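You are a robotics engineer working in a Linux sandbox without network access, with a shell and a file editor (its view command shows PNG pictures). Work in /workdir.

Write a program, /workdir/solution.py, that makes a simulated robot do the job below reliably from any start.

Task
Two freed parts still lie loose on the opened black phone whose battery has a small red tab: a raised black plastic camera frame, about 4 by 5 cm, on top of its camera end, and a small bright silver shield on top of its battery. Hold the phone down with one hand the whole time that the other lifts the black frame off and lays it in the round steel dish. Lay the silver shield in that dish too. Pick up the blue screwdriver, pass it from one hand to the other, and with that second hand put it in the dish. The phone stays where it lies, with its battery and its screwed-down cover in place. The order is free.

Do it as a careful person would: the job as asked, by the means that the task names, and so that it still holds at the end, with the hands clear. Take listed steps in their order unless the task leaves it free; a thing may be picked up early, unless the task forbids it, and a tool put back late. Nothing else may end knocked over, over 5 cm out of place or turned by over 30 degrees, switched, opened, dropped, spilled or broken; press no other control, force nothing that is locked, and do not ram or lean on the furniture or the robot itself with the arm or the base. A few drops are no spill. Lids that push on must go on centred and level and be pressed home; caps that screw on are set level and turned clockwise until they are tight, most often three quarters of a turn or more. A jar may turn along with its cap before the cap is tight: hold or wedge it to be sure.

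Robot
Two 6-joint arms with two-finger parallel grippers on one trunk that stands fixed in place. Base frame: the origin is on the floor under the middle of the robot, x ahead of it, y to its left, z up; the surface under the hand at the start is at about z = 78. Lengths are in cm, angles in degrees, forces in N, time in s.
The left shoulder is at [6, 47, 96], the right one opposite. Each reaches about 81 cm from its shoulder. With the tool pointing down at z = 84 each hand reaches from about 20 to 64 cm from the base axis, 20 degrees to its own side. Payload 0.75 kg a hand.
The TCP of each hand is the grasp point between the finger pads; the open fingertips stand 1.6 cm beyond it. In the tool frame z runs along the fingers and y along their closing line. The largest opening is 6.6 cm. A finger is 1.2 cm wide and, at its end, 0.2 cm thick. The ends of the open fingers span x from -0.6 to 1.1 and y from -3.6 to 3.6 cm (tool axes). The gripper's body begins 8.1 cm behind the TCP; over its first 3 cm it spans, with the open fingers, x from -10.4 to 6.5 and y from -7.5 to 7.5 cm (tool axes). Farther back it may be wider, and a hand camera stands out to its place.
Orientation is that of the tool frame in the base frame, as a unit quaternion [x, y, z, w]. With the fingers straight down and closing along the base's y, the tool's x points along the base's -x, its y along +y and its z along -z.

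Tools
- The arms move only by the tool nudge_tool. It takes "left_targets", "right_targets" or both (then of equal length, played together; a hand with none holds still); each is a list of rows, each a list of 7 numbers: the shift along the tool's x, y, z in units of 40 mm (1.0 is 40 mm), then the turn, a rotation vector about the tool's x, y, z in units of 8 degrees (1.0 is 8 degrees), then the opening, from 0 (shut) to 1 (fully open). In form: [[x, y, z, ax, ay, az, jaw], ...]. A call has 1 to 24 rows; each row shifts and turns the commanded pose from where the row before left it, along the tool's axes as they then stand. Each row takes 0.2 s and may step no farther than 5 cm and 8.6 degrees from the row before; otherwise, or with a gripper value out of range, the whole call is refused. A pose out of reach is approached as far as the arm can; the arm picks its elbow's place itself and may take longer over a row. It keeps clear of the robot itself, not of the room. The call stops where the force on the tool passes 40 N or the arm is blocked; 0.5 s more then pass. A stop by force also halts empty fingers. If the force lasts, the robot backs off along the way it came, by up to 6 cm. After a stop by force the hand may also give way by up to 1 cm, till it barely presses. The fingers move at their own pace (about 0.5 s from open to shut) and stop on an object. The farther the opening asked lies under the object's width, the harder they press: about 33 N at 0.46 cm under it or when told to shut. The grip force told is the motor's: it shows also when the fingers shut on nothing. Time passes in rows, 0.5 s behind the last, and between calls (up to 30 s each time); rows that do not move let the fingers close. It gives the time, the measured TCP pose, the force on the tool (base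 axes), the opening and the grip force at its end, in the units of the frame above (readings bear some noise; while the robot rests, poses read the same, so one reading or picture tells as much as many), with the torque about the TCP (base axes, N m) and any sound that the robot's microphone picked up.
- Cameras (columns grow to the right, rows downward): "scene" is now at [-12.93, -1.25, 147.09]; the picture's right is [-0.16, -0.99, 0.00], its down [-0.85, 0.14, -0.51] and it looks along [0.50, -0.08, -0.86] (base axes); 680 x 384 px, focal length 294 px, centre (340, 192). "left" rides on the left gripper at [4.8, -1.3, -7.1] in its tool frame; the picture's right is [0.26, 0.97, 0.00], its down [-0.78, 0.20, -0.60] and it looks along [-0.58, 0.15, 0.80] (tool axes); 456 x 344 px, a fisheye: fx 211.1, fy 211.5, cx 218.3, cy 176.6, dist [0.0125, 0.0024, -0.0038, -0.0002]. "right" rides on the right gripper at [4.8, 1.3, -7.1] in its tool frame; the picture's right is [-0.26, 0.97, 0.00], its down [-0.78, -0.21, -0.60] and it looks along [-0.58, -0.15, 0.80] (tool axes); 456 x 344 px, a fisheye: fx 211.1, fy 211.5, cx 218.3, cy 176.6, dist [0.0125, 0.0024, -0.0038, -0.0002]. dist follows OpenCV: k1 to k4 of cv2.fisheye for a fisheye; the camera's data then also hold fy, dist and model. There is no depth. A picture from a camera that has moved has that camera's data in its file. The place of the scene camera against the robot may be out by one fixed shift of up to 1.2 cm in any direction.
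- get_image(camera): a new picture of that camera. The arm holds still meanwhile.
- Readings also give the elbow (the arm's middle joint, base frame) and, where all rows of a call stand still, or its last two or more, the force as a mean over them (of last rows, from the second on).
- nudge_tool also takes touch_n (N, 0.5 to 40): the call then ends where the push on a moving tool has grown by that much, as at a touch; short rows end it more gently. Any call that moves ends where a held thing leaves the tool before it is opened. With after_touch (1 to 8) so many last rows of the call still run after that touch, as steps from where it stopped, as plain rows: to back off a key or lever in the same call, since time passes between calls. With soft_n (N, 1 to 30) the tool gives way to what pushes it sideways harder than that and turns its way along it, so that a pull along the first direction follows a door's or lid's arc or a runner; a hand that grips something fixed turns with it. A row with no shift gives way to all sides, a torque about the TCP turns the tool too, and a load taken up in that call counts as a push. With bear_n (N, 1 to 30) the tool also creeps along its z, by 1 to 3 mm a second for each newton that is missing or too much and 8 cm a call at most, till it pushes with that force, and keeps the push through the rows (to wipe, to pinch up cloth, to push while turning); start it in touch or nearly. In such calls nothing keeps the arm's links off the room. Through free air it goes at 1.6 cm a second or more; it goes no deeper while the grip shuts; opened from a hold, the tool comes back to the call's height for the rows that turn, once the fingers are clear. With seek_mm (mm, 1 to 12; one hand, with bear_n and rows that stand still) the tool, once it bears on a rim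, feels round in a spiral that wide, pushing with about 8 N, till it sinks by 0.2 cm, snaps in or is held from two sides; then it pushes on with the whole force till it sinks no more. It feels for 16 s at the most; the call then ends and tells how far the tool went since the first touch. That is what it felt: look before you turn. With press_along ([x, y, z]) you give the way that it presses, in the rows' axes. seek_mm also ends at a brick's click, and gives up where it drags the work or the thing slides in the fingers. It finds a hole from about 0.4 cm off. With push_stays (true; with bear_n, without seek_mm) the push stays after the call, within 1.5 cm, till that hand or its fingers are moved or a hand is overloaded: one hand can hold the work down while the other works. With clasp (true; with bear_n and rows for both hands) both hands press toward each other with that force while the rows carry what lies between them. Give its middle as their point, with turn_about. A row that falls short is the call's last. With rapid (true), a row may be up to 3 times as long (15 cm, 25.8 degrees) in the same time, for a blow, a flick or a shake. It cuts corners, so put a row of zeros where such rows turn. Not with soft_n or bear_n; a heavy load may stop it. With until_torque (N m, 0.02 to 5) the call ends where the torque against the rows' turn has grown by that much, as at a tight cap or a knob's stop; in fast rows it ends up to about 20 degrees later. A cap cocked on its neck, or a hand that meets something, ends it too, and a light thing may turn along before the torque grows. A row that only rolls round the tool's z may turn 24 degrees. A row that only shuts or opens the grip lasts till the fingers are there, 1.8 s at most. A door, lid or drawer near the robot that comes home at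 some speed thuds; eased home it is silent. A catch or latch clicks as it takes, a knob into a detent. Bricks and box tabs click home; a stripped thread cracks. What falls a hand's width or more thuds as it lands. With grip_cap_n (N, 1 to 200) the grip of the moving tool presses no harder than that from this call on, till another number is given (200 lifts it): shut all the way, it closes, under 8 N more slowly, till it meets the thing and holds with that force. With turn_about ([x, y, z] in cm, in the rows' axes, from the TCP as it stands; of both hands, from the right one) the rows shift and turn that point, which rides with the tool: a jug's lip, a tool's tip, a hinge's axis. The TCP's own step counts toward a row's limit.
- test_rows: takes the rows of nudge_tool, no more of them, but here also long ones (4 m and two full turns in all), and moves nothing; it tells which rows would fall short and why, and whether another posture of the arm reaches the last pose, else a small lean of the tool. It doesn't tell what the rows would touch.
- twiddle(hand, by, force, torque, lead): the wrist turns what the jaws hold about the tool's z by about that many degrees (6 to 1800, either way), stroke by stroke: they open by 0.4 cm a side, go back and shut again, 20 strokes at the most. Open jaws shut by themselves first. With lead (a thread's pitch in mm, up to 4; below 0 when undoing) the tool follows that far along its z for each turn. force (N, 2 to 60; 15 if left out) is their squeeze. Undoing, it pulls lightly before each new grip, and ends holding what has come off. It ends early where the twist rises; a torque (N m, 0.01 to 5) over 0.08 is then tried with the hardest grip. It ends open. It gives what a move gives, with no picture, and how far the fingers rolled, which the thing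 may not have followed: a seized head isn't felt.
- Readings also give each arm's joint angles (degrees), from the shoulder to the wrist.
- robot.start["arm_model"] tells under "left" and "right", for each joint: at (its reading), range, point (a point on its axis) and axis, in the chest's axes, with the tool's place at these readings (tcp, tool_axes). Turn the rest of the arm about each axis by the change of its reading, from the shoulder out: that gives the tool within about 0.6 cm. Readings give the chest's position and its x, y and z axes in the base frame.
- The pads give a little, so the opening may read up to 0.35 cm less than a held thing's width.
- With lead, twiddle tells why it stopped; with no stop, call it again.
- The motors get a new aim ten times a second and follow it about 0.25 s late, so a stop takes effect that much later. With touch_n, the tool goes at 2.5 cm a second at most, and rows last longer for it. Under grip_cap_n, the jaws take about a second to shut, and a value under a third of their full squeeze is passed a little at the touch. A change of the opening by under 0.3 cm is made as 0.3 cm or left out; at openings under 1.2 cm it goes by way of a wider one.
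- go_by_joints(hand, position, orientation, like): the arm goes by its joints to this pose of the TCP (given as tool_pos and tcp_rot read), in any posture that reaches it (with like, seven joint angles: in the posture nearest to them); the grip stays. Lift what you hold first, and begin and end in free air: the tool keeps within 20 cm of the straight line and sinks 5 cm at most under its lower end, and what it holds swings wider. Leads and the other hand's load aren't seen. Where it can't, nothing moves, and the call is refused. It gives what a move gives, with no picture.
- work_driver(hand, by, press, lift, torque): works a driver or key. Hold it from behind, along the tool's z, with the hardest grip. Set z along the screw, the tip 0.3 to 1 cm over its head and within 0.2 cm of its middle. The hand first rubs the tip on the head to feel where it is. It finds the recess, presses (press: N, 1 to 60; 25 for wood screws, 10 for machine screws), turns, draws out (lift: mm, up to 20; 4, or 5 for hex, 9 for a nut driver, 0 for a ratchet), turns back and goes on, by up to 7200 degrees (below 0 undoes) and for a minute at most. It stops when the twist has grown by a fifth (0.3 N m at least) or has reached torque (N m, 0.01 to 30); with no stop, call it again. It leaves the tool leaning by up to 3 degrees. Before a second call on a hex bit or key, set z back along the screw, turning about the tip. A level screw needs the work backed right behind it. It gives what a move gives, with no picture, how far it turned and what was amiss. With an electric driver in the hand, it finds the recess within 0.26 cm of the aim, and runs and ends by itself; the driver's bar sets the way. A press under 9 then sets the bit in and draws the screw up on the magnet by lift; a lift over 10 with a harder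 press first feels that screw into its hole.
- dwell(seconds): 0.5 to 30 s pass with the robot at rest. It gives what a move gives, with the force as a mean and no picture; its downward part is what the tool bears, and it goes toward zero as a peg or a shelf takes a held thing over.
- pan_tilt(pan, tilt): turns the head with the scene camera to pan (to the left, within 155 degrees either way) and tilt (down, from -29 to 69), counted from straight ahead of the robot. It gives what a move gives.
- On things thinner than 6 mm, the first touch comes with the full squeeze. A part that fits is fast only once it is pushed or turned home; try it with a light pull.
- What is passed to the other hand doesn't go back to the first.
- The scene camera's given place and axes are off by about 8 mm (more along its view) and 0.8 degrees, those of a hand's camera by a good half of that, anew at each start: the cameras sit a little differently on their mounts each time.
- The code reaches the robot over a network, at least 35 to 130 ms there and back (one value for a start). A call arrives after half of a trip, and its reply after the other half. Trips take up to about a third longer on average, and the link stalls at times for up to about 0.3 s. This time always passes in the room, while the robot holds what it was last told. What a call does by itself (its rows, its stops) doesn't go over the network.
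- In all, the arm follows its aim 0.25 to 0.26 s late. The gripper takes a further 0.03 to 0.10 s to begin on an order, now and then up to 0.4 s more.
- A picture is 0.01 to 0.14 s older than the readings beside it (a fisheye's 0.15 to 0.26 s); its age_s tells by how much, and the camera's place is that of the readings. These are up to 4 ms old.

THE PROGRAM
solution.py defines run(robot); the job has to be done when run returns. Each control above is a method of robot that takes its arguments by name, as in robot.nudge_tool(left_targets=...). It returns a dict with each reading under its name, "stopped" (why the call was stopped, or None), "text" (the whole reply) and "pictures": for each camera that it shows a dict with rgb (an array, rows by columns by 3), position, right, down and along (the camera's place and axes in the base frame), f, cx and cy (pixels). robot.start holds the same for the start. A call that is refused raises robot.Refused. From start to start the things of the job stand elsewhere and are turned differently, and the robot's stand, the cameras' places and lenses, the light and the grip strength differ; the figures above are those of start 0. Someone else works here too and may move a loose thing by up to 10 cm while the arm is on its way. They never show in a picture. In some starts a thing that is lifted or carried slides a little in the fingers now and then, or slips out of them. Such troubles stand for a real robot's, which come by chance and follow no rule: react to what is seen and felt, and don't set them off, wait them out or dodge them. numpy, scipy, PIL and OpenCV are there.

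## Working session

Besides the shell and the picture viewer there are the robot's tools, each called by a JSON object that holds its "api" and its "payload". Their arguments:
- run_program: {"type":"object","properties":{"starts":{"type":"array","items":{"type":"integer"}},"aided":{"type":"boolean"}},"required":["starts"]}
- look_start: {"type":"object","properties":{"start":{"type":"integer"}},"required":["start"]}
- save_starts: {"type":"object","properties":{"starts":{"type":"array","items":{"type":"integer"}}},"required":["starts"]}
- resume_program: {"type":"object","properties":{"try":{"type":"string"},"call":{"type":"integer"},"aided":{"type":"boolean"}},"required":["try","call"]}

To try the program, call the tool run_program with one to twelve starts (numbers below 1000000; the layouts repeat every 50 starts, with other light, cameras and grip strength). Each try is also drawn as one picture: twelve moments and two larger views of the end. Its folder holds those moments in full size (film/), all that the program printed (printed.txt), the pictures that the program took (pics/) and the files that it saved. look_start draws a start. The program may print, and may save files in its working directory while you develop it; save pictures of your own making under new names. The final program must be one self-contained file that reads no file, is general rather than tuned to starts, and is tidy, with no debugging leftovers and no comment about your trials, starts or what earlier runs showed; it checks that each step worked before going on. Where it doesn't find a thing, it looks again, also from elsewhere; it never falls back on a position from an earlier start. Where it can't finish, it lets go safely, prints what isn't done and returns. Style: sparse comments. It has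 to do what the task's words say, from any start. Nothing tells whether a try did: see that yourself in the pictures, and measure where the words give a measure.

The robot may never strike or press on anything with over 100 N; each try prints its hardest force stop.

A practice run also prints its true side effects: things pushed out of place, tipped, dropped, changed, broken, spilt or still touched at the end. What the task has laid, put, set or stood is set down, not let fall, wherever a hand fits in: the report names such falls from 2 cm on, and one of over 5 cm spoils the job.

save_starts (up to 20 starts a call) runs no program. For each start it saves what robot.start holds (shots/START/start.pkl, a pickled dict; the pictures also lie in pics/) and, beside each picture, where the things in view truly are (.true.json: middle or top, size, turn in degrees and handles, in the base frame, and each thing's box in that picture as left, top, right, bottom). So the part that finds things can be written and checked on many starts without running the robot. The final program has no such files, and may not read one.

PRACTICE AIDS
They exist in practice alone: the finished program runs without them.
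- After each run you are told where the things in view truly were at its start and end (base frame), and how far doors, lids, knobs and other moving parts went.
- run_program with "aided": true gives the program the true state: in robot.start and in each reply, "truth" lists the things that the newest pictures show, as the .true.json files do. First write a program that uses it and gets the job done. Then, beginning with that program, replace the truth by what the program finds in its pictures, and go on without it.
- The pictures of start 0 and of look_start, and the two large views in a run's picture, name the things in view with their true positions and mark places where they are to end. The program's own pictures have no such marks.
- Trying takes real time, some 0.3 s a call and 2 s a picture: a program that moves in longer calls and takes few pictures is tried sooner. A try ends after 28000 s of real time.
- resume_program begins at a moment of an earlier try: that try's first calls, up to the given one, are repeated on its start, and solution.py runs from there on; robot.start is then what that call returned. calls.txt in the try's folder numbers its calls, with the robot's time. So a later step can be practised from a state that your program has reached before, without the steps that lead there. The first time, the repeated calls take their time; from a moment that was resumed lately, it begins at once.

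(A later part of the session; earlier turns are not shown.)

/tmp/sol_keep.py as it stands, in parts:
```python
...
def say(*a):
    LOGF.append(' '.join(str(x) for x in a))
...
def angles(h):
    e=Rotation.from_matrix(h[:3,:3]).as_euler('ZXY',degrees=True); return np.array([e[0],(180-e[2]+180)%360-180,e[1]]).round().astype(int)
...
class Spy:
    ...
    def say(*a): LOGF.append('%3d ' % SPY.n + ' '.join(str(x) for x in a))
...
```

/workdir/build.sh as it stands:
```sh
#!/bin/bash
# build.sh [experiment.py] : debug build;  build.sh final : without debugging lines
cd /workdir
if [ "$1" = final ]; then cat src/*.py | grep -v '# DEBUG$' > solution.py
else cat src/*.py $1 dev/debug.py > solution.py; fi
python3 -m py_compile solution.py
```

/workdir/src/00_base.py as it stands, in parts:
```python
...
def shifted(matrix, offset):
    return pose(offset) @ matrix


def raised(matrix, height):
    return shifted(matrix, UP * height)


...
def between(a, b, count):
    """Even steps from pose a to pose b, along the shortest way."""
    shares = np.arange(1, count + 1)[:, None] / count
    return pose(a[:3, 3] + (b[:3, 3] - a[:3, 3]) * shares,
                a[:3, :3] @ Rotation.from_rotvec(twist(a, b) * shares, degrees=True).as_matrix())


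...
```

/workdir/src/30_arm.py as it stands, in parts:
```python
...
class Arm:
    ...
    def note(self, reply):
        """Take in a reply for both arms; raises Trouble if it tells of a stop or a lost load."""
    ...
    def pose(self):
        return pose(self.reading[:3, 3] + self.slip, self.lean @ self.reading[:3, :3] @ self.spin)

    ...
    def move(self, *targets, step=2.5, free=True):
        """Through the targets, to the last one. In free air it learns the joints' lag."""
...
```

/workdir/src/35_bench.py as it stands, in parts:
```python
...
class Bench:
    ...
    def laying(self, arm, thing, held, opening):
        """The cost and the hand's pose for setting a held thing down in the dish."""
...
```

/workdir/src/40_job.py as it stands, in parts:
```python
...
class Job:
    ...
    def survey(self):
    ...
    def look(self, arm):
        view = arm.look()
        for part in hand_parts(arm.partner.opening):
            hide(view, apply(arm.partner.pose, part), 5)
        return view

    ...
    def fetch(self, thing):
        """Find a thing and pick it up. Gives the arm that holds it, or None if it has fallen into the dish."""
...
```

{"api": "run_program", "payload": {"starts": [0,8,29,30,32,33,34,36,37,38,39,19], "aided": true}}

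```text
start 0: the program ran to its end; ended at 245 s after 149 calls; force stops 0; side effects: camera bezel was dropped, not set down; camera frame was let fall 6 cm into its place; picture: runs/043_start0/film.png
truly, at the start (base frame, cm): opened phone middle [36.0, 10.0, 78.4], turned -90.0 degrees; camera frame middle [40.9, 9.5, 78.9], turned -90.0 degrees; steel parts dish middle [53.9, 0.9, 80.1], turned -1.0 degrees; shield can middle [34.5, 10.0, 78.8], turned -90.0 degrees; blue screwdriver middle [36.1, -3.0, 78.5], turned 166.0 degrees; phone battery middle [35.1, 10.0, 78.5], turned -90.0 degrees; board cover middle [41.1, 10.0, 78.6], turned -90.0 degrees
truly, at the end (base frame, cm): opened phone middle [36.0, 9.5, 78.4], turned -90.0 degrees; camera frame middle [52.0, 2.3, 78.6], turned -106.0 degrees; steel parts dish middle [53.9, 0.9, 80.1], turned -1.0 degrees; shield can middle [54.1, 0.7, 78.9], turned -123.0 degrees; blue screwdriver middle [53.3, 1.3, 79.4], turned -178.0 degrees; phone battery middle [35.1, 9.5, 78.5], turned -90.0 degrees; board cover middle [41.1, 9.5, 78.6], turned -90.0 degrees; phone screw middle [42.6, 6.4, 78.6], turned -90.0 degrees
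truly, parts that move: phone power button slides from 0 (shut) to 1 (open) mm: -0 at the start, -0 to -0 on the way, -0 at the end; heater knob turns from 0 (shut) to 120 (open) degrees: 0 at the start, 0 to 0 on the way, 0 at the end; charger switch turns from -9 (shut) to 9 (open) degrees: -9 at the start, -9 to -9 on the way, -9 at the end
Trouble: the black frame slipped out of the left hand.
All three things lie in the dish.

start 8: the program ran to its end; ended at 264 s after 171 calls; force stops 0; side effects: none; picture: runs/043_start8/film.png
truly, at the start (base frame, cm): opened phone middle [36.0, 10.0, 78.4], turned -90.0 degrees; camera frame middle [40.9, 9.5, 78.9], turned -90.0 degrees; steel parts dish middle [57.4, 8.7, 80.1], turned -92.0 degrees; shield can middle [34.5, 10.0, 78.8], turned -90.0 degrees; blue screwdriver middle [43.5, -12.4, 78.5], turned -55.0 degrees; phone battery middle [35.1, 10.0, 78.5], turned -90.0 degrees; board cover middle [41.1, 10.0, 78.6], turned -90.0 degrees; small plastic cup middle [70.5, -11.0, 80.0], turned -90.0 degrees
truly, at the end (base frame, cm): opened phone middle [36.0, 10.0, 78.4], turned -91.0 degrees; camera frame middle [54.3, 9.6, 78.6], turned -109.0 degrees; steel parts dish middle [57.0, 8.7, 80.1], turned -93.0 degrees; shield can middle [58.1, 10.0, 78.9], turned -97.0 degrees; blue screwdriver middle [59.2, 10.2, 79.2], turned 43.0 degrees; phone battery middle [35.1, 10.0, 78.5], turned -91.0 degrees; board cover middle [41.1, 9.9, 78.6], turned -91.0 degrees
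truly, parts that move: phone power button slides from 0 (shut) to 1 (open) mm: -0 at the start, -0 to -0 on the way, -0 at the end; charger switch turns from -9 (shut) to 9 (open) degrees: -9 at the start, -9 to -9 on the way, -9 at the end; heater knob turns from 0 (shut) to 120 (open) degrees: 0 at the start, 0 to 0 on the way, 0 at the end
Trouble: the left hand does not see the screwdriver.
Trouble: the left hand does not see the screwdriver.
All three things lie in the dish.

start 29: the program ran to its end; ended at 274 s after 170 calls; force stops 0; side effects: none; picture: runs/043_start29/film.png
truly, at the start (base frame, cm): opened phone middle [36.0, 15.0, 78.4], turned -90.0 degrees; camera frame middle [40.9, 14.5, 78.9], turned -90.0 degrees; steel parts dish middle [60.9, 9.2, 80.1], turned -29.0 degrees; shield can middle [34.5, 15.0, 78.8], turned -90.0 degrees; blue screwdriver middle [24.1, 2.8, 78.5], turned 7.0 degrees; phone battery middle [35.1, 15.0, 78.5], turned -90.0 degrees; board cover middle [41.1, 15.0, 78.6], turned -90.0 degrees; small plastic cup middle [70.5, -6.0, 80.0], turned -90.0 degrees; usb plug middle [71.1, 25.0, 79.1], turned -90.0 degrees; charger switch middle [74.8, 25.0, 82.0], turned to -9.0 degrees (shut -9.0, open 9.0); tape scrap middle [72.6, 48.2, 78.1], turned -175.0 degrees
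truly, at the end (base frame, cm): opened phone middle [36.1, 15.0, 78.4], turned -90.0 degrees; camera frame middle [57.7, 10.7, 78.6], turned -112.0 degrees; steel parts dish middle [60.5, 9.6, 80.1], turned -27.0 degrees; shield can middle [60.9, 9.7, 78.8], turned -107.0 degrees; blue screwdriver middle [62.4, 11.0, 78.9], turned 36.0 degrees; phone battery middle [35.2, 15.0, 78.5], turned -90.0 degrees; board cover middle [41.2, 15.0, 78.6], turned -90.0 degrees
truly, parts that move: charger switch turns from -9 (shut) to 9 (open) degrees: -9 at the start, -9 to -9 on the way, -9 at the end; heater knob turns from 0 (shut) to 120 (open) degrees: 0 at the start, 0 to 0 on the way, 0 at the end; phone power button slides from 0 (shut) to 1 (open) mm: -0 at the start, -0 to -0 on the way, -0 at the end
Trouble: the blue screwdriver is no longer where it was.
All three things lie in the dish.

start 30: the program ran to its end; ended at 306 s after 192 calls; force stops 0; side effects: none; picture: runs/043_start30/film.png
truly, at the start (base frame, cm): opened phone middle [41.0, 10.0, 78.4], turned -90.0 degrees; camera frame middle [45.9, 9.5, 78.9], turned -90.0 degrees; steel parts dish middle [65.1, 8.1, 80.1], turned 21.0 degrees; shield can middle [39.5, 10.0, 78.8], turned -90.0 degrees; blue screwdriver middle [41.4, -8.0, 78.5], turned -47.0 degrees; phone battery middle [40.1, 10.0, 78.5], turned -90.0 degrees; board cover middle [46.1, 10.0, 78.6], turned -90.0 degrees
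truly, at the end (base frame, cm): opened phone middle [41.2, 9.9, 78.4], turned -90.0 degrees; camera frame middle [66.0, 4.1, 78.6], turned -122.0 degrees; steel parts dish middle [68.4, 2.4, 80.1], turned 26.0 degrees; shield can middle [66.1, 3.9, 78.9], turned -125.0 degrees; blue screwdriver middle [68.5, 2.4, 79.4], turned -33.0 degrees; phone battery middle [40.3, 9.9, 78.5], turned -90.0 degrees; board cover middle [46.3, 9.9, 78.6], turned -90.0 degrees
truly, parts that move: top bench drawer unit drawer slides from 0 (shut) to 273 (open) mm: 0 at the start, 0 to 0 on the way, 0 at the end; charger switch turns from -9 (shut) to 9 (open) degrees: -9 at the start, -9 to -9 on the way, -9 at the end; heater knob turns from 0 (shut) to 120 (open) degrees: 0 at the start, 0 to 0 on the way, 0 at the end; phone power button slides from 0 (shut) to 1 (open) mm: -0 at the start, -0 to -0 on the way, -0 at the end
Trouble: the silver shield slipped out of the left hand.
Trouble: the silver shield slipped out of the left hand.
All three things lie in the dish.

start 32: the program ran to its end; ended at 281 s after 171 calls; force stops 0; side effects: none; picture: runs/043_start32/film.png
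truly, at the start (base frame, cm): opened phone middle [36.0, 5.0, 78.4], turned -90.0 degrees; camera frame middle [40.9, 4.5, 78.9], turned -90.0 degrees; steel parts dish middle [59.1, 3.0, 80.1], turned -173.0 degrees; shield can middle [34.5, 5.0, 78.8], turned -90.0 degrees; blue screwdriver middle [39.7, -2.8, 78.5], turned 116.0 degrees; phone battery middle [35.1, 5.0, 78.5], turned -90.0 degrees; board cover middle [41.1, 5.0, 78.6], turned -90.0 degrees; small plastic cup middle [70.5, -16.0, 80.0], turned -90.0 degrees; usb plug middle [71.1, 15.0, 79.1], turned -90.0 degrees
truly, at the end (base frame, cm): opened phone middle [36.1, 4.8, 78.4], turned -89.0 degrees; camera frame middle [56.4, 4.6, 78.6], turned -120.0 degrees; steel parts dish middle [58.9, 3.1, 80.1], turned -172.0 degrees; shield can middle [60.0, 3.3, 78.7], turned -123.0 degrees; blue screwdriver middle [60.9, 4.6, 78.9], turned 38.0 degrees; phone battery middle [35.2, 4.8, 78.5], turned -89.0 degrees; board cover middle [41.2, 4.9, 78.6], turned -89.0 degrees
truly, parts that move: charger switch turns from -9 (shut) to 9 (open) degrees: -9 at the start, -9 to -9 on the way, -9 at the end; phone power button slides from 0 (shut) to 1 (open) mm: -0 at the start, -0 to -0 on the way, -0 at the end; heater knob turns from 0 (shut) to 120 (open) degrees: 0 at the start, 0 to 0 on the way, 0 at the end
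Trouble: the blue screwdriver is no longer where it was.
All three things lie in the dish.

start 33: the program ran to its end; ended at 257 s after 158 calls; force stops 0; side effects: none; picture: runs/043_start33/film.png
truly, at the start (base frame, cm): opened phone middle [41.0, 5.0, 78.4], turned -90.0 degrees; camera frame middle [45.9, 4.5, 78.9], turned -90.0 degrees; steel parts dish middle [60.5, 3.3, 80.1], turned -17.0 degrees; shield can middle [39.5, 5.0, 78.8], turned -90.0 degrees; blue screwdriver middle [40.1, -3.8, 78.5], turned 66.0 degrees; phone battery middle [40.1, 5.0, 78.5], turned -90.0 degrees; board cover middle [46.1, 5.0, 78.6], turned -90.0 degrees
truly, at the end (base frame, cm): opened phone middle [41.1, 4.8, 78.4], turned -88.0 degrees; camera frame middle [58.8, 3.9, 78.6], turned -118.0 degrees; steel parts dish middle [60.2, 3.4, 80.1], turned -16.0 degrees; shield can middle [56.9, 5.0, 78.9], turned -117.0 degrees; blue screwdriver middle [61.4, 4.6, 79.3], turned 41.0 degrees; phone battery middle [40.2, 4.8, 78.5], turned -88.0 degrees; board cover middle [46.2, 4.9, 78.6], turned -88.0 degrees; phone screw middle [47.8, 1.9, 78.6], turned -88.0 degrees
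truly, parts that move: charger switch turns from -9 (shut) to 9 (open) degrees: -9 at the start, -9 to -9 on the way, -9 at the end; phone power button slides from 0 (shut) to 1 (open) mm: -0 at the start, -0 to -0 on the way, -0 at the end; heater knob turns from 0 (shut) to 120 (open) degrees: 0 at the start, 0 to 0 on the way, 0 at the end
All three things lie in the dish.

start 34: the program ran to its end; ended at 248 s after 156 calls; force stops 0; side effects: none; picture: runs/043_start34/film.png
truly, at the start (base frame, cm): opened phone middle [36.0, 0.0, 78.4], turned -90.0 degrees; camera frame middle [40.9, -0.5, 78.9], turned -90.0 degrees; steel parts dish middle [58.9, -4.7, 80.1], turned 48.0 degrees; shield can middle [34.5, 0.0, 78.8], turned -90.0 degrees; blue screwdriver middle [26.9, -11.9, 78.5], turned -177.0 degrees; phone battery middle [35.1, 0.0, 78.5], turned -90.0 degrees; board cover middle [41.1, 0.0, 78.6], turned -90.0 degrees; usb plug middle [71.1, 10.0, 79.1], turned -90.0 degrees
truly, at the end (base frame, cm): opened phone middle [36.1, 0.0, 78.4], turned -90.0 degrees; camera frame middle [51.0, -10.3, 78.6], turned -81.0 degrees; steel parts dish middle [53.3, -9.2, 80.1], turned 51.0 degrees; shield can middle [55.9, -10.6, 78.5], turned -92.0 degrees; blue screwdriver middle [53.7, -8.9, 79.4], turned 41.0 degrees; phone battery middle [35.2, 0.0, 78.5], turned -90.0 degrees; board cover middle [41.2, 0.0, 78.6], turned -90.0 degrees
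truly, parts that move: charger switch turns from -9 (shut) to 9 (open) degrees: -9 at the start, -9 to -9 on the way, -9 at the end; phone power button slides from 0 (shut) to 1 (open) mm: -0 at the start, -0 to -0 on the way, -0 at the end; heater knob turns from 0 (shut) to 120 (open) degrees: 0 at the start, 0 to 0 on the way, 0 at the end
All three things lie in the dish.

start 36: the program ran to its end; ended at 248 s after 154 calls; force stops 0; side effects: none; picture: runs/043_start36/film.png
truly, at the start (base frame, cm): opened phone middle [36.0, 5.0, 78.4], turned -90.0 degrees; camera frame middle [40.9, 4.5, 78.9], turned -90.0 degrees; steel parts dish middle [60.6, 2.5, 80.1], turned -18.0 degrees; shield can middle [34.5, 5.0, 78.8], turned -90.0 degrees; blue screwdriver middle [41.3, -8.0, 78.5], turned 52.0 degrees; phone battery middle [35.1, 5.0, 78.5], turned -90.0 degrees; board cover middle [41.1, 5.0, 78.6], turned -90.0 degrees
truly, at the end (base frame, cm): opened phone middle [36.3, 4.7, 78.4], turned -90.0 degrees; camera frame middle [58.8, 3.7, 78.6], turned -129.0 degrees; steel parts dish middle [60.4, 2.6, 80.1], turned -19.0 degrees; shield can middle [60.3, 2.7, 78.9], turned -128.0 degrees; blue screwdriver middle [60.4, 2.8, 79.4], turned 54.0 degrees; phone battery middle [35.4, 4.7, 78.5], turned -90.0 degrees; board cover middle [41.4, 4.7, 78.6], turned -90.0 degrees
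truly, parts that move: charger switch turns from -9 (shut) to 9 (open) degrees: -9 at the start, -9 to -9 on the way, -9 at the end; phone power button slides from 0 (shut) to 1 (open) mm: -0 at the start, -0 to -0 on the way, -0 at the end
All three things lie in the dish.

start 37: the program ran to its end; ended at 254 s after 156 calls; force stops 0; side effects: none; picture: runs/043_start37/film.png
truly, at the start (base frame, cm): opened phone middle [41.0, 10.0, 78.4], turned -90.0 degrees; camera frame middle [45.9, 9.5, 78.9], turned -90.0 degrees; steel parts dish middle [64.7, 9.3, 80.1], turned -4.0 degrees; shield can middle [39.5, 10.0, 78.8], turned -90.0 degrees; blue screwdriver middle [30.7, -9.9, 78.5], turned 168.0 degrees; phone battery middle [40.1, 10.0, 78.5], turned -90.0 degrees; board cover middle [46.1, 10.0, 78.6], turned -90.0 degrees
truly, at the end (base frame, cm): opened phone middle [41.0, 10.0, 78.4], turned -90.0 degrees; camera frame middle [63.3, 9.8, 78.6], turned -112.0 degrees; steel parts dish middle [64.6, 9.5, 80.1], turned -3.0 degrees; shield can middle [64.4, 11.7, 78.8], turned -103.0 degrees; blue screwdriver middle [66.6, 11.3, 79.2], turned 46.0 degrees; phone battery middle [40.1, 10.0, 78.5], turned -90.0 degrees; board cover middle [46.1, 10.0, 78.6], turned -90.0 degrees
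truly, parts that move: charger switch turns from -9 (shut) to 9 (open) degrees: -9 at the start, -9 to -9 on the way, -9 at the end; phone power button slides from 0 (shut) to 1 (open) mm: -0 at the start, -0 to -0 on the way, -0 at the end; heater knob turns from 0 (shut) to 120 (open) degrees: 0 at the start, 0 to 0 on the way, 0 at the end
All three things lie in the dish.

start 38: the program ran to its end; ended at 264 s after 155 calls; force stops 0; side effects: none; picture: runs/043_start38/film.png
truly, at the start (base frame, cm): opened phone middle [36.0, 5.0, 78.4], turned -90.0 degrees; camera frame middle [40.9, 4.5, 78.9], turned -90.0 degrees; steel parts dish middle [57.8, 1.4, 80.1], turned -37.0 degrees; shield can middle [34.5, 5.0, 78.8], turned -90.0 degrees; blue screwdriver middle [26.8, -2.7, 78.5], turned -100.0 degrees; phone battery middle [35.1, 5.0, 78.5], turned -90.0 degrees; board cover middle [41.1, 5.0, 78.6], turned -90.0 degrees; small plastic cup middle [70.5, -16.0, 80.0], turned -90.0 degrees
truly, at the end (base frame, cm): opened phone middle [36.1, 4.6, 78.4], turned -89.0 degrees; camera frame middle [55.3, 3.0, 78.6], turned -123.0 degrees; steel parts dish middle [57.6, 1.5, 80.1], turned -36.0 degrees; shield can middle [57.2, 1.8, 78.9], turned -131.0 degrees; blue screwdriver middle [59.6, 2.7, 78.9], turned -62.0 degrees; phone battery middle [35.2, 4.6, 78.5], turned -89.0 degrees; board cover middle [41.2, 4.7, 78.6], turned -89.0 degrees; phone screw middle [42.7, 1.6, 78.6], turned -89.0 degrees
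truly, parts that move: heater knob turns from 0 (shut) to 120 (open) degrees: 0 at the start, 0 to 0 on the way, 0 at the end; charger switch turns from -9 (shut) to 9 (open) degrees: -9 at the start, -9 to -9 on the way, -9 at the end; phone power button slides from 0 (shut) to 1 (open) mm: -0 at the start, -0 to -0 on the way, -0 at the end
All three things lie in the dish.

start 39: the program ran to its end; ended at 331 s after 201 calls; force stops 0; side effects: none; picture: runs/043_start39/film.png
truly, at the start (base frame, cm): opened phone middle [36.0, 5.0, 78.4], turned -90.0 degrees; camera frame middle [40.9, 4.5, 78.9], turned -90.0 degrees; steel parts dish middle [56.2, -3.8, 80.1], turned -164.0 degrees; shield can middle [34.5, 5.0, 78.8], turned -90.0 degrees; blue screwdriver middle [26.3, -3.2, 78.5], turned -114.0 degrees; phone battery middle [35.1, 5.0, 78.5], turned -90.0 degrees; board cover middle [41.1, 5.0, 78.6], turned -90.0 degrees; small plastic cup middle [70.5, -16.0, 80.0], turned -90.0 degrees
truly, at the end (base frame, cm): opened phone middle [36.0, 4.7, 78.4], turned -90.0 degrees; camera frame middle [52.9, -1.7, 78.6], turned -127.0 degrees; steel parts dish middle [55.4, -3.4, 80.1], turned -165.0 degrees; shield can middle [54.9, -3.9, 78.9], turned -135.0 degrees; blue screwdriver middle [54.1, -4.2, 79.4], turned -167.0 degrees; phone battery middle [35.1, 4.7, 78.5], turned -90.0 degrees; board cover middle [41.1, 4.7, 78.6], turned -90.0 degrees
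truly, parts that move: heater knob turns from 0 (shut) to 120 (open) degrees: 0 at the start, 0 to 0 on the way, 0 at the end; charger switch turns from -9 (shut) to 9 (open) degrees: -9 at the start, -9 to -9 on the way, -9 at the end; phone power button slides from 0 (shut) to 1 (open) mm: -0 at the start, -0 to -0 on the way, -0 at the end
Trouble: the black frame slipped out of the left hand.
Trouble: the silver shield slipped out of the left hand.
All three things lie in the dish.

start 19: the program ran to its end; ended at 248 s after 157 calls; force stops 0; side effects: none; picture: runs/043_start19/film.png
truly, at the start (base frame, cm): opened phone middle [36.0, 0.0, 78.4], turned -90.0 degrees; camera frame middle [40.9, -0.5, 78.9], turned -90.0 degrees; steel parts dish middle [54.7, -7.2, 80.1], turned -3.0 degrees; shield can middle [34.5, 0.0, 78.8], turned -90.0 degrees; blue screwdriver middle [34.2, -21.6, 78.5], turned -171.0 degrees; phone battery middle [35.1, 0.0, 78.5], turned -90.0 degrees; board cover middle [41.1, 0.0, 78.6], turned -90.0 degrees
truly, at the end (base frame, cm): opened phone middle [36.2, 0.1, 78.4], turned -91.0 degrees; camera frame middle [52.2, -8.3, 78.6], turned -82.0 degrees; steel parts dish middle [54.7, -7.2, 80.1], turned -3.0 degrees; shield can middle [57.1, -8.9, 78.5], turned -82.0 degrees; blue screwdriver middle [56.0, -6.2, 78.9], turned 44.0 degrees; phone battery middle [35.3, 0.1, 78.5], turned -91.0 degrees; phone screw middle [42.7, -3.0, 78.6], turned -91.0 degrees; board cover middle [41.3, 0.1, 78.6], turned -91.0 degrees
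truly, parts that move: phone power button slides from 0 (shut) to 1 (open) mm: -0 at the start, -0 to -0 on the way, -0 at the end; charger switch turns from -9 (shut) to 9 (open) degrees: -9 at the start, -9 to -9 on the way, -9 at the end; heater knob turns from 0 (shut) to 120 (open) degrees: 0 at the start, 0 to 0 on the way, 0 at the end
All three things lie in the dish.
```

```bash
cd /workdir && sed -n '/grasp left black/,/grasp.*silver/p' runs/043_start0/log.txt | grep -vE "phone quality|dish quality" | cut -c1-200 | head -50; cat dev/slips.py | head -40
```

```text
 23 grasp left black frame 2.2 Grasp(x=0, yaw=0, pitch=5, width=4.0, opening=5.8, way_out=array([0., 0., 1.]))
 24 move left to [40.94  9.81 84.73] off [-0.31  0.13 -0.43] 0.8 F [ 10.75 -10.46  -4.48] w 5.8 effort 0.04
 26 pic 5 left
 26 fix left shift [-0.2  -0.23  0.15] [-1.06 -1.3  -0.31] slip [-0.2  -0.23 -0.3 ] at [ 4.83 -0.54  5.77] phone [35.6  10.16]
 26 track black frame [40.68  9.74 78.9 ] 1 up [0. 0.] score 4.01 ERR [0.28 0.18 0.  ] yaw 1 (tilt 0)
 27 move left to [41.01  9.75 81.23] off [-0.03 -0.13  0.18] 0.2 F [ 3.5  -4.53  5.46] w 5.8 effort 0.04
 29 pic 6 left
 29 fix left shift [-0.13  0.12  0.02] [0.42 0.08 0.08] slip [-0.33 -0.1  -0.27] at [ 5.24 -0.49  2.69] phone [35.6  10.16]
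 29 track black frame [40.68  9.74 78.9 ] 1 up [0. 0.] score 4.17 ERR [0.18 0.08 0.  ] yaw 1 (tilt 0)
 30 move left to [41.01  9.75 80.03] off [-0.06 -0.02  0.04] 0.3 F [-13.14  14.39   2.42] w 5.8 effort 0.04
 32 pic 7 left
 32 fix left shift [-0.   -0.05 -0.03] [-0.35  0.1   0.12] slip [-0.33 -0.15 -0.3 ] at [ 5.37 -0.61  1.36] phone [35.6  10.16]
 32 track black frame [40.68  9.74 78.9 ] 1 up [0. 0.] score 4.22 ERR [0.18 0.08 0.  ] yaw 1 (tilt 0)
 33 move left to [41.01  9.75 79.83] off [ 0.13 -0.13  0.11] 0.4 F [ 8.58 -9.06 -1.94] w 5.2 effort 0.04
 34 move left to [41.01  9.75 78.78] off [-0.04  0.01 -0.05] 0.3 F [ 3.68 -4.48  4.78] w 5.2 effort 0.04
 35 press left [-0.06  0.03 -0.09] F [ 0.4 -1.2  9.8]
 37 pic 8 left
 39 jaw left 0 3.94
 40 move left to [41.11 10.07 84.62] off [-0.14  0.1  -0.47] 0.5 F [-2.51  2.96 -8.99] w 3.94 effort 0.04
 40 lay 2.9 [-33  30   0] [-1.67  1.1  79.52] [-45.63  60.64  54.61  10.46  35.78 -19.17]
 41    [call 41] nudge_tool stopped in row 11 (left hand): the held thing left the tool; the commanded pose is now the measured one
 41 TROUBLE the black frame slipped out of the left hand
 43 bear right [29.63  8.38 78.94] [-0.99 -1.37  9.24]
 44 jaw left 6.6 6.54
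 45 move left to [50.44  4.46 85.  ] off [ 0.02  0.04 -0.11] 0.4 F [ 18.63 -17.19  -3.61] w 6.54 effort 0.01
 47 pic 9 left
 47 fix left slip [-0.33 -0.15 -0.47] dish [53.37  1.69 82.3 ]
 47 track black frame [51.85  2.67 78.4 ] -16 up [0. 0.] score 10.14 ERR [ 0.28 -0.31 -0.2 ] yaw 0 (tilt 0)
 47 track black frame [51.44  2.75 78.4 ] 164 up [0. 0.] score 6.46 ERR [-0.13 -0.23 -0.2 ] yaw 180 (tilt 0)
 48 move right to [29.43  8.2  82.3 ] off [-0.29 -0.86 -2.51] 2.6 F [ 1.    0.24 -8.76] w 0.0 effort 0.01
 49 move right to [ 28. -30. 100.] off [-0.14  0.65  1.94] 1.2 F [8.82 8.69 2.6 ] w 0.0 effort 0.02
 50 move left to [ 28.  30. 100.] off [-0.07  0.16  0.35] 1.5 F [10.08 -7.98  3.48] w 6.54 effort 0.02
 51 jaw left 6.6 6.54
 52 move left to [35.93  9.17 85.  ] off [0.04 0.04 0.09] 0.5 F [-12.19  14.84  -1.89] w 6.54 effort 0.0
 54 pic 10 left
 54 fix left shift [0.32 0.46 0.06] [-1.19 -0.39 -0.11] slip [-0.01  0.3  -0.41] at [ 0.7  -0.53  6.47] phone [35.6  10.16]
 54 track silver shield [34.11 10.11 78.75] 1 up [0. 0.] score 3.73 ERR [-0.09 -0.05 -0.05] yaw 1 (tilt 0)
 54 track silver shield [34.11 10.11 78.75] -179 up [0. 0.] score 3.73 ERR [-0.09 -0.05 -0.05] yaw 181 (tilt 0)
 54 grasp left silver shield 1.5 Grasp(x=0, yaw=0, pitch=35, width=1.8, opening=3.6, way_out=array([0., 0., 1.]))
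import glob,re,sys
for f in sorted(sum((glob.glob(f'/workdir/runs/{p}*/log.txt') for p in sys.argv[2:]),[])):
    L=open(f).read().split('\n'); name=sys.argv[1]
    for i,l in enumerate(L):
        if re.search(r' grasp \w+ .*'+name,l):
            g=re.search(r'grasp (\w+) .*x=(.*?), yaw=(.*?), pitch=(.*?), width=(.*?),',l)
            if not g: continue
            out=f"{f.split('/')[-2]:12s} {g[1][0]} x{g[2]} yaw{g[3]} p{g[4]} "; press=[];moves=0;shut=False
            for m in L[i+1:]:
                if ' press ' in m and not shut: press.append(re.search(r'\[(.*?)\] F \[(.*?)\]',m).groups())
                if re.search(r'jaw \w+ 0 ',m) and not shut: shut=True; out+=f"presses {len(press)} z {press[-1][0].split()[2]} Fz {press[-1][1].split()[2]} w {m.split()[-1]} "; continue
                if shut and ' move ' in m: moves+=1; out+=m.split(' w ')[1].split()[0]+' '
                if 'TROUBLE' in m: out+='  <<< '+m[12:50]+' '+(re.search(r'row \d+',prev) or [''])[0]; break
                if shut and ' jaw ' in m: break
                prev=m
            print(out)
```

```bash
cd /workdir && sed -n '/grasp left black/,/grasp.*silver/p' runs/043_start39/log.txt | grep -E "grasp|jaw|lay|TROUBLE|move|call|pic" | cut -c1-200 | head -40
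```

```text
 24 grasp left black frame 3.8 Grasp(x=1, yaw=0, pitch=10, width=4.0, opening=5.8, way_out=array([0., 0., 1.]))
 25 move left to [42.3   4.24 84.78] off [-0.1  -0.09 -0.48] 0.6 F [ 6.91 -7.98 -5.04] w 5.69 effort 0.11
 27 pic 5 left
 28 move left to [42.3   4.24 81.28] off [-0.02 -0.07  0.06] 0.2 F [ 1.86 -3.23  5.09] w 5.69 effort 0.05
 30 pic 6 left
 31 move left to [42.3   4.24 80.08] off [ 0.02 -0.16  0.01] 0.3 F [-11.99  16.19   1.67] w 5.69 effort 0.06
 33 pic 7 left
 34 move left to [42.3   4.24 79.88] off [-0.07 -0.03 -0.06] 0.1 F [-0.87  0.23  3.32] w 5.18 effort 0.06
 35 move left to [42.3   4.24 78.83] off [-0.04  0.02  0.05] 0.2 F [ 1.45 -3.01  5.19] w 5.18 effort 0.06
 38 pic 8 left
 40 jaw left 0 3.89
 41    [call 41] nudge_tool stopped in row 7 (left hand): the held thing left the tool; the commanded pose is now the measured one
 41 TROUBLE the black frame slipped out of the left hand
 44 jaw left 6.6 6.59
 45 move left to [41.51  3.72 85.  ] off [ 0.02  0.05 -0.11] 0.1 F [ 7.26 -9.78 -5.11] w 6.59 effort 0.0
 47 pic 9 left
 47 grasp left black frame 3.9 Grasp(x=1, yaw=0, pitch=10, width=4.0, opening=5.8, way_out=array([0., 0., 1.]))
 48 move left to [42.42  4.65 84.78] off [ 0.16 -0.05  0.33] 0.8 F [-13.08  17.51  -0.73] w 5.69 effort 0.16
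 50 pic 10 left
 51 move left to [42.42  4.72 81.28] off [ 0.05 -0.06  0.3 ] 0.6 F [ 0.65 -2.75  4.77] w 5.69 effort 0.05
 53 pic 11 left
 54 move left to [42.42  4.72 80.08] off [0.23 0.05 0.27] 0.4 F [-12.24  14.61   2.47] w 5.69 effort 0.05
 56 pic 12 left
 57 move left to [42.42  4.72 79.88] off [ 0.15 -0.08  0.17] 0.3 F [ 2.25 -1.9   4.36] w 5.18 effort 0.05
 58 move left to [42.42  4.72 78.83] off [-0.01 -0.01  0.08] 0.2 F [ 2.98 -3.09  4.84] w 5.18 effort 0.05
 61 pic 13 left
 63 jaw left 0 3.89
 64 move left to [42.5   4.97 84.71] off [-0.02 -0.02 -0.18] 0.3 F [-0.02  1.17 -7.98] w 3.85 effort 0.08
 64 lay 4.0 [-35  40   0] [-2.45  1.73 79.79] [-47.93  66.24  45.8   16.61  29.7  -24.35]
 65 move left to [54.56 -2.3  85.85] off [-0.05  0.19 -0.27] 0.2 F [-8.46  8.19  2.35] w 3.85 effort 0.47
 67 pic 14 left
 67 lay 3.1 [-35  40   0] [-2.45  1.74 79.79] [-48.09  66.13  46.01  16.67  29.6  -24.41]
 68 move left to [54.39 -2.41 82.85] off [-0.05 -0.    0.05] 0.3 F [ 3.38 -3.22  5.02] w 3.85 effort 0.37
 70 pic 15 left
 71 move left to [54.42 -2.42 81.65] off [ 0.01  0.1  -0.08] 0.3 F [-1.18  2.95  4.03] w 3.85 effort 0.33
 72 move left to [54.42 -2.42 80.25] off [0.07 0.03 0.2 ] 0.2 F [-3.03  4.65  6.17] w 3.85 effort 0.41
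 74 pic 16 left
 75 jaw left 4.59 4.57
 76 move left to [54.37 -2.4  86.09] off [-0.02  0.   -0.28] 0.5 F [ 4.28 -4.39 -7.39] w 4.57 effort 0.49
 78 pic 17 left
```

```bash
cd /workdir && python3 dev/slips.py black 028 029 031 043 | cut -c1-170; cat runs/043_start0/printed.txt | head; ls runs/043_start0
```

```text
028_start1   l x0 yaw0 p20 presses 2 z -0.05 Fz 11.2 w 3.96 3.96 3.96 3.96 3.96 3.96 
028_start12  r x0 yaw0 p10 presses 1 z -0.07 Fz 8.2 w 3.96 3.96 3.96 3.96 3.96 3.96 
028_start3   l x0 yaw0 p5 presses 2 z -0.05 Fz 11. w 3.96 3.96 3.96 3.96 3.96 3.96 
028_start5   l x0 yaw0 p5 presses 1 z -0.06 Fz 10.5 w 3.95 3.95 3.95 3.95 3.95 3.95 
028_start6   l x0 yaw0 p10 presses 1 z -0.1 Fz 6.5 w 3.93 3.93 3.93 3.93   <<< the black frame slipped out of the lef row 4
028_start9   l x0 yaw0 p10 presses 1 z -0.06 Fz 7.4 w 3.94   <<< the black frame slipped out of the lef row 10
028_start9   l x0 yaw0 p10 presses 2 z -0.03 Fz 11.6 w 3.97 3.94 3.94 3.94 3.94 3.94 
029_start10  r x1 yaw0 p15 presses 1 z -0.01 Fz 7.1 w 3.85 3.85 3.85 3.85 3.85 3.85 
029_start11  r x0 yaw0 p10 presses 1 z -0.08 Fz 12.8 w 3.95 3.95 3.95 3.95 3.95 3.95 
029_start13  l x0 yaw0 p5 presses 1 z 0.03 Fz 8.7 w 3.97 3.94 3.94 3.94 3.94 3.94 
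029_start14  r x0 yaw90 p30 presses 2 z -0.11 Fz 10.9 w 5.61 5.61 5.61 5.61 5.61 5.61 
029_start15  l x0 yaw0 p5 presses 1 z -0.08 Fz 8.7 w 3.94 3.94 3.94 3.94 3.94 3.94 3.94 
029_start16  l x1 yaw0 p5 presses 1 z -0.02 Fz 7.4 w 3.86 3.84 3.84 3.84 3.84 3.84 
029_start19  r x1 yaw0 p15 presses 1 z -0.01 Fz 9.5 w 3.84   <<< the black frame slipped out of the rig row 10
029_start19  r x1 yaw0 p20 presses 1 z -0.05 Fz 7.4 w 4.11   <<< the black frame slipped out of the rig 
029_start19  r x1 yaw0 p20 presses 1 z -0.04 Fz 7.2 w 4.68 
029_start19  r x0 yaw0 p10 presses 2 z -0.12 Fz 9.1 w 5.13 
029_start19  r x1 yaw0 p20 presses 1 z -0.04 Fz 6.3 w 3.87 3.87 3.87 3.87 3.87 3.87 
029_start2   r x1 yaw0 p20 presses 1 z 0.07 Fz 8.5 w 3.86 3.86 3.86 3.86 3.86 3.86 
029_start31  r x1 yaw0 p15 presses 2 z -0.05 Fz 11.9 w 3.84 3.84 3.84 3.84 3.84 3.84 
029_start35  r x0 yaw0 p30 presses 1 z -0. Fz 7.5 w 3.96 3.96   <<< the black frame slipped out of the rig row 7
029_start35  r x-1 yaw0 p30 presses 1 z 0.01 Fz 5. w 3.96 3.95 3.95 3.95 3.95 3.95 
029_start4   l x1 yaw0 p10 presses 1 z -0.05 Fz 10.1 w 3.85 3.85 3.85 3.85 3.85 3.85 
029_start7   l x0 yaw0 p5 presses 1 z -0.1 Fz 10.4 w 3.95 3.95 3.95 3.95 3.95 3.95 
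031_start10  r x1 yaw0 p15 presses 1 z -0.06 Fz 7.7 w 3.85 3.85 3.85 3.85 3.85 3.85 
031_start17  l x0 yaw0 p5 presses 1 z -0.08 Fz 9.3 w 3.98 3.96 3.96 3.96 3.96 3.96 
031_start18  l x0 yaw0 p5 presses 1 z -0.07 Fz 9. w 3.98 3.94 3.94 3.94 3.94 3.98 
031_start20  l x1 yaw0 p0 presses 1 z -0.05 Fz 12.1 w 3.96 3.96 3.96 3.96 3.96 3.96 
031_start21  r x0 yaw90 p30 presses 1 z 0.06 Fz 5.5 w 5.61 5.61 5.61 5.61 5.61 5.61 
031_start22  l x0 yaw0 p5 presses 1 z -0.06 Fz 10.8 w 3.94 3.94 3.94 3.94 3.94 3.94 3.94 
031_start23  l x0 yaw0 p0 presses 1 z -0.05 Fz 9.7 w 3.96 3.94 3.94 3.94 3.94 3.94 
031_start24  l x0 yaw0 p5 presses 1 z -0.08 Fz 9.3 w 3.97 3.97 3.97 3.97 3.97 3.97 
031_start25  l x0 yaw0 p5 presses 1 z -0.1 Fz 9. w 3.95 3.95 3.95 3.95 3.95 3.95 
031_start26  l x0 yaw0 p5 presses 1 z -0.1 Fz 10.9 w 3.95 3.95 3.95 3.95 3.95 3.95 3.95 3.95 
031_start27  r x0 yaw90 p35 presses 1 z 0.02 Fz 6.5 w 5.6 5.6 5.6 5.6 5.6 5.6 
031_start28  l x0 yaw0 p10 presses 1 z -0.06 Fz 7. w 3.93 3.93 3.93 3.93 3.93 3.93 
043_start0   l x0 yaw0 p5 presses 1 z -0.09 Fz 9.8 w 3.94 3.94   <<< the black frame slipped out of the lef row 11
043_start19  r x1 yaw0 p20 presses 1 z 0.01 Fz 10.7 w 3.84 3.84 3.84 3.84 3.84 3.84 
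043_start29  l x0 yaw0 p10 presses 1 z -0.03 Fz 10.4 w 3.94 3.94 3.94 3.94 3.94 3.94 
043_start30  l x1 yaw0 p10 presses 1 z -0.05 Fz 7.7 w 3.88 3.86 3.86 3.86 3.86 3.86 
043_start32  l x0 yaw0 p10 presses 2 z -0.04 Fz 12.3 w 3.96 3.96 3.96 3.96 3.96 3.96 
043_start33  l x0 yaw0 p20 presses 2 z -0.07 Fz 13.9 w 3.95 3.95 3.95 3.95 3.95 3.95 
043_start34  r x0 yaw0 p10 presses 1 z -0.02 Fz 7. w 3.95 3.95 3.95 3.95 3.95 3.95 
043_start36  l x0 yaw0 p10 presses 1 z -0.1 Fz 9.1 w 3.94 3.94 3.94 3.94 3.94 3.94 
043_start37  l x0 yaw0 p15 presses 1 z -0.06 Fz 7.1 w 3.94 3.94 3.94 3.94 3.94 3.94 
043_start38  l x0 yaw0 p10 presses 1 z -0.03 Fz 7.2 w 3.95 3.95 3.95 3.95 3.95 3.95 
043_start39  l x1 yaw0 p10 presses 1 z -0.09 Fz 6.5 w 3.89   <<< the black frame slipped out of the lef row 7
043_start39  l x1 yaw0 p10 presses 1 z -0.07 Fz 5.6 w 3.89 3.85 3.85 3.85 3.85 3.85 
043_start8   l x0 yaw0 p5 presses 2 z -0.05 Fz 11.7 w 3.98 3.95 3.95 3.95 3.95 3.95 
Trouble: the black frame slipped out of the left hand.
All three things lie in the dish.
calls.txt
film
film.png
kept.pkl
log.txt
pics
printed.txt
solution.py
```

```bash
cd /workdir && python3 dev/slips.py silver 028 029 031 043 | grep -A1 "<<<" | cut -c1-170; python3 dev/slips.py blue 028 029 031 043 | grep "<<<" | cut -c1-200
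```

```text
028_start12  r x0 yaw0 p10 presses 1 z -0.06 Fz 10.3 w 1.77 1.76   <<< the silver shield slipped out of the r row 17
028_start3   l x0 yaw0 p0 presses 1 z -0.05 Fz 10.5 w 1.76 1.76   <<< the silver shield slipped out of the l row 17
028_start5   l x0 yaw0 p5 presses 1 z -0.05 Fz 13.3 w 1.77 1.77 1.77 1.77 1.77 1.77 
028_start6   l x0 yaw0 p10 presses 2 z -0.09 Fz 10.7 w 1.75 1.75   <<< the silver shield slipped out of the l row 13
028_start9   l x0 yaw0 p5 presses 1 z -0.05 Fz 5.5 w 1.77 1.77   <<< the silver shield slipped out of the l row 17
029_start10  r x0 yaw0 p10 presses 1 z -0.02 Fz 6.3 w 1.75   <<< the silver shield slipped out of the r row 8
029_start10  r x0 yaw0 p10 presses 2 z -0.06 Fz 11. w 1.75 1.75 1.75   <<< the silver shield slipped out of the r row 7
029_start11  r x0 yaw0 p10 presses 1 z -0.04 Fz 8.4 w 1.75 1.75 1.75 1.75 1.75 1.75 
--
029_start2   r x0 yaw0 p25 presses 1 z 0.08 Fz 6.3 w 1.76 1.76   <<< the silver shield slipped out of the r row 6
029_start2   r x0 yaw180 p15 presses 1 z -0.07 Fz 7.2 w 1.76 1.76   <<< the silver shield slipped out of the r row 15
029_start31  r x0 yaw0 p15 presses 1 z -0.03 Fz 7.7 w 1.77 1.77   <<< the silver shield slipped out of the r row 16
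029_start35  r x0 yaw180 p25 presses 1 z -0.01 Fz 7.8 w 1.78 1.78   <<< the silver shield slipped out of the r row 14
029_start4   r x0 yaw180 p30 presses 1 z 0.06 Fz 8.4 w 1.76 1.76 1.76 1.76 1.76 1.76 
029_start7   l x0 yaw0 p10 presses 1 z -0.09 Fz 9.8 w 1.75 1.75   <<< the silver shield slipped out of the l row 12
029_start7   l x0 yaw180 p15 presses 1 z 0.1 Fz 9.3 w 1.78 1.78   <<< the silver shield slipped out of the l row 9
031_start10  r x0 yaw0 p15 presses 1 z -0.06 Fz 7.8 w 1.75 1.75 1.75 1.75 1.75 1.75 
031_start17  l x0 yaw0 p0 presses 2 z -0.12 Fz 10.6 w 1.77 1.75   <<< the silver shield slipped out of the l row 16
031_start18  l x0 yaw0 p10 presses 2 z -0.08 Fz 10.2 w 1.76 1.76   <<< the silver shield slipped out of the l row 14
031_start20  l x0 yaw0 p0 presses 1 z -0.06 Fz 11.3 w 1.76 1.76 1.76 1.76 1.76 1.76 
--
031_start22  l x0 yaw0 p5 presses 1 z -0.04 Fz 12.3 w 1.77 1.76   <<< the silver shield slipped out of the l row 17
031_start23  l x0 yaw0 p0 presses 1 z -0.05 Fz 9.1 w 1.76 1.76 1.76 1.76 1.76 1.76 
--
031_start25  l x0 yaw0 p5 presses 1 z -0.1 Fz 9. w 1.75 1.75   <<< the silver shield slipped out of the l row 6
031_start25  l x0 yaw180 p10 presses 1 z 0.45 Fz 11.3 w 1.79 1.79 1.79 1.79 1.79 1.79 
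--
031_start27  r x0 yaw0 p30 presses 1 z 0.03 Fz 8.4 w 1.77 1.77   <<< the silver shield slipped out of the r row 9
031_start27  r x0 yaw0 p40 presses 2 z -0.03 Fz 11.9 w 1.75 1.75   <<< the silver shield slipped out of the r row 9
031_start27  l x0 yaw180 p40   <<< the silver shield is no longer where i 
031_start27  l x-0.7 yaw0 p40 presses 1 z 0.63 Fz 10.7 w 1.73   <<< the silver shield slipped out of the l row 5
031_start27  l x0 yaw180 p40 presses 1 z 0.39 Fz 7.4 w 1.75   <<< the silver shield slipped out of the l row 4
031_start27  l x0 yaw180 p35 presses 1 z 0.32 Fz 7.7 w 1.75   <<< the silver shield slipped out of the l row 5
031_start27  l x-0.7 yaw180 p35 presses 1 z 0.03 Fz 7.5 w 1.77 1.77   <<< the silver shield slipped out of the l row 7
031_start28  l x0 yaw0 p5 presses 1 z -0.03 Fz 13.1 w 1.75 1.75   <<< the silver shield slipped out of the l row 9
031_start28  r x0 yaw180 p40 presses 1 z -0.03 Fz 8.2 w 1.77 1.77   <<< the silver shield slipped out of the r row 15
043_start0   l x0 yaw0 p35 presses 1 z 0.04 Fz 8.3 w 1.77 1.77 1.77 1.77 1.77 1.77 
--
043_start30  l x0 yaw0 p45 presses 1 z 0.08 Fz 8.7 w 1.79   <<< the silver shield slipped out of the l row 10
043_start30  l x0 yaw0 p45 presses 1 z 0.07 Fz 8.1 w 1.77 1.77 1.75   <<< the silver shield slipped out of the l row 5
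043_start32  l x-0.7 yaw0 p40 presses 1 z 0.05 Fz 7.6 w 1.78 1.75 1.75 1.75 1.75 1.75 
--
043_start39  l x0 yaw0 p40 presses 1 z 0.05 Fz 8.1 w 1.76   <<< the silver shield slipped out of the l row 9
043_start39  l x0 yaw180 p40 presses 1 z 0.01 Fz 7.7 w 1.76 1.76 1.76 1.76 1.76 1.76 
029_start35  r x2.35 yaw0 p0 presses 1 z 0.41 Fz 12.3 w 0.84   <<< the blue screwdriver slipped out of th row 9
029_start4   l x2.35 yaw0 p25 presses 4 z -1.15 Fz 9.9 w 0.86 0.86   <<< the hands cannot meet 
031_start17  r x2.35 yaw0 p0 presses 1 z -0.24 Fz 11.3 w 0.83   <<< the blue screwdriver slipped out of th row 7
031_start17  r x2.35 yaw0 p0 presses 2 z -0.28 Fz 10.1 w 0.83   <<< the blue screwdriver slipped out of th row 10
031_start20  r x2.35 yaw0 p0   <<< the blue screwdriver is no longer wher 
043_start29  r x2.35 yaw180 p0   <<< the blue screwdriver is no longer wher 
043_start32  r x2.35 yaw0 p10   <<< the blue screwdriver is no longer wher 
```

```bash
cd /workdir && cat > dev/e24.py <<'E'


def _exp(self):
    self.survey()
    arm = self.fetch(self.bench.frame)
    bench = self.bench
    _, hand = bench.laying(arm, bench.frame, arm.held, 4.7)
    start = arm.pose
    try:
        self.look(arm)
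        say('EXP dwell'); arm.note(self.robot.dwell(seconds=8))
        for k in range(2):
            say('EXP translate'); arm.move(shifted(start, (6, -4, 1)))
            arm.move(start)
        self.look(arm)
        goal = pose(start[:3, 3] + (3, 0, 0), hand[:3, :3])
        for p in between(arm.pose, goal, 8):
            say('EXP turn', angles(p)); arm.move(p)
            self.look(arm)
        say('EXP over dish'); arm.move(raised(hand, 5.5))
        self.look(arm)
    except Trouble as t:
        say('TROUBLE', t)
Job.run = _exp
E
./build.sh dev/e24.py
```

```text
(no output)
```

{"api": "run_program", "payload": {"starts": [0,35], "aided": true}}

```text
start 0: the program ran to its end; ended at 86 s after 47 calls; force stops 0; side effects: phone is still touched; camera frame was let fall 5 cm into its place; picture: runs/044_start0/film.png
truly, at the start (base frame, cm): opened phone middle [36.0, 10.0, 78.4], turned -90.0 degrees; camera frame middle [40.9, 9.5, 78.9], turned -90.0 degrees; steel parts dish middle [53.9, 0.9, 80.1], turned -1.0 degrees; shield can middle [34.5, 10.0, 78.8], turned -90.0 degrees; blue screwdriver middle [36.1, -3.0, 78.5], turned 166.0 degrees; phone battery middle [35.1, 10.0, 78.5], turned -90.0 degrees; board cover middle [41.1, 10.0, 78.6], turned -90.0 degrees
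truly, at the end (base frame, cm): opened phone middle [36.1, 9.9, 78.4], turned -91.0 degrees; camera frame middle [40.9, 9.9, 78.9], turned -90.0 degrees; steel parts dish middle [53.9, 0.9, 80.1], turned -1.0 degrees; shield can middle [34.6, 9.9, 78.8], turned -91.0 degrees; blue screwdriver middle [36.1, -3.0, 78.5], turned 166.0 degrees; phone battery middle [35.2, 9.9, 78.5], turned -91.0 degrees; board cover middle [41.2, 9.7, 78.6], turned -91.0 degrees; phone power button middle [37.2, 6.1, 78.4], slid to -0.0 (shut 0.0, open 0.1); usb plug middle [71.1, 20.0, 79.1], turned -90.0 degrees; customer's board middle [75.0, 6.0, 78.1], turned -90.0 degrees; charger switch middle [74.8, 20.0, 82.0], turned to -9.0 degrees (shut -9.0, open 9.0); small plastic cup middle [70.5, -11.0, 80.0], turned -90.0 degrees; customer's battery middle [75.0, -3.5, 78.2], turned -84.0 degrees; bench charger middle [77.1, 20.0, 79.8], turned -90.0 degrees
truly, parts that move: heater knob turns from 0 (shut) to 120 (open) degrees: 0 at the start, 0 to 0 on the way, 0 at the end; charger switch turns from -9 (shut) to 9 (open) degrees: -9 at the start, -9 to -9 on the way, -9 at the end; phone power button slides from 0 (shut) to 1 (open) mm: -0 at the start, -0 to -0 on the way, -0 at the end

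start 35: the program ran to its end; ended at 102 s after 76 calls; force stops 0; side effects: phone is still touched; camera bezel is still touched; picture: runs/044_start35/film.png
truly, at the start (base frame, cm): opened phone middle [41.0, 0.0, 78.4], turned -90.0 degrees; camera frame middle [45.9, -0.5, 78.9], turned -90.0 degrees; steel parts dish middle [60.1, -3.2, 80.1], turned 152.0 degrees; shield can middle [39.5, 0.0, 78.8], turned -90.0 degrees; blue screwdriver middle [39.8, -14.4, 78.5], turned 5.0 degrees; phone battery middle [40.1, 0.0, 78.5], turned -90.0 degrees; board cover middle [46.1, 0.0, 78.6], turned -90.0 degrees
truly, at the end (base frame, cm): opened phone middle [41.1, -0.1, 78.4], turned -90.0 degrees; camera frame middle [60.9, -12.2, 85.9], turned -69.0 degrees; steel parts dish middle [63.1, -11.2, 80.1], turned 154.0 degrees; shield can middle [39.6, -0.1, 78.8], turned -90.0 degrees; blue screwdriver middle [39.8, -14.4, 78.5], turned 5.0 degrees; phone battery middle [40.2, -0.1, 78.5], turned -90.0 degrees; board cover middle [46.2, 0.0, 78.6], turned -90.0 degrees; small plastic cup middle [75.5, -21.0, 80.0], turned -90.0 degrees; customer's battery middle [80.0, -13.5, 78.2], turned -84.0 degrees; customer's board middle [80.0, -4.0, 78.1], turned -90.0 degrees; usb plug middle [76.1, 10.0, 79.1], turned -90.0 degrees; sponge middle [82.0, -30.5, 79.6]; charger switch middle [79.8, 10.0, 82.0], turned to -9.0 degrees (shut -9.0, open 9.0); bench charger middle [82.1, 10.0, 79.8], turned -90.0 degrees; cracked screen glass middle [95.5, -3.0, 78.2], turned -98.0 degrees; screen heating plate middle [98.0, -23.0, 80.9], turned -90.0 degrees
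truly, parts that move: phone power button slides from 0 (shut) to 1 (open) mm: -0 at the start, -0 to -0 on the way, -0 at the end; charger switch turns from -9 (shut) to 9 (open) degrees: -9 at the start, -9 to -9 on the way, -9 at the end; heater knob turns from 0 (shut) to 120 (open) degrees: 0 at the start, 0 to 0 on the way, 0 at the end
```

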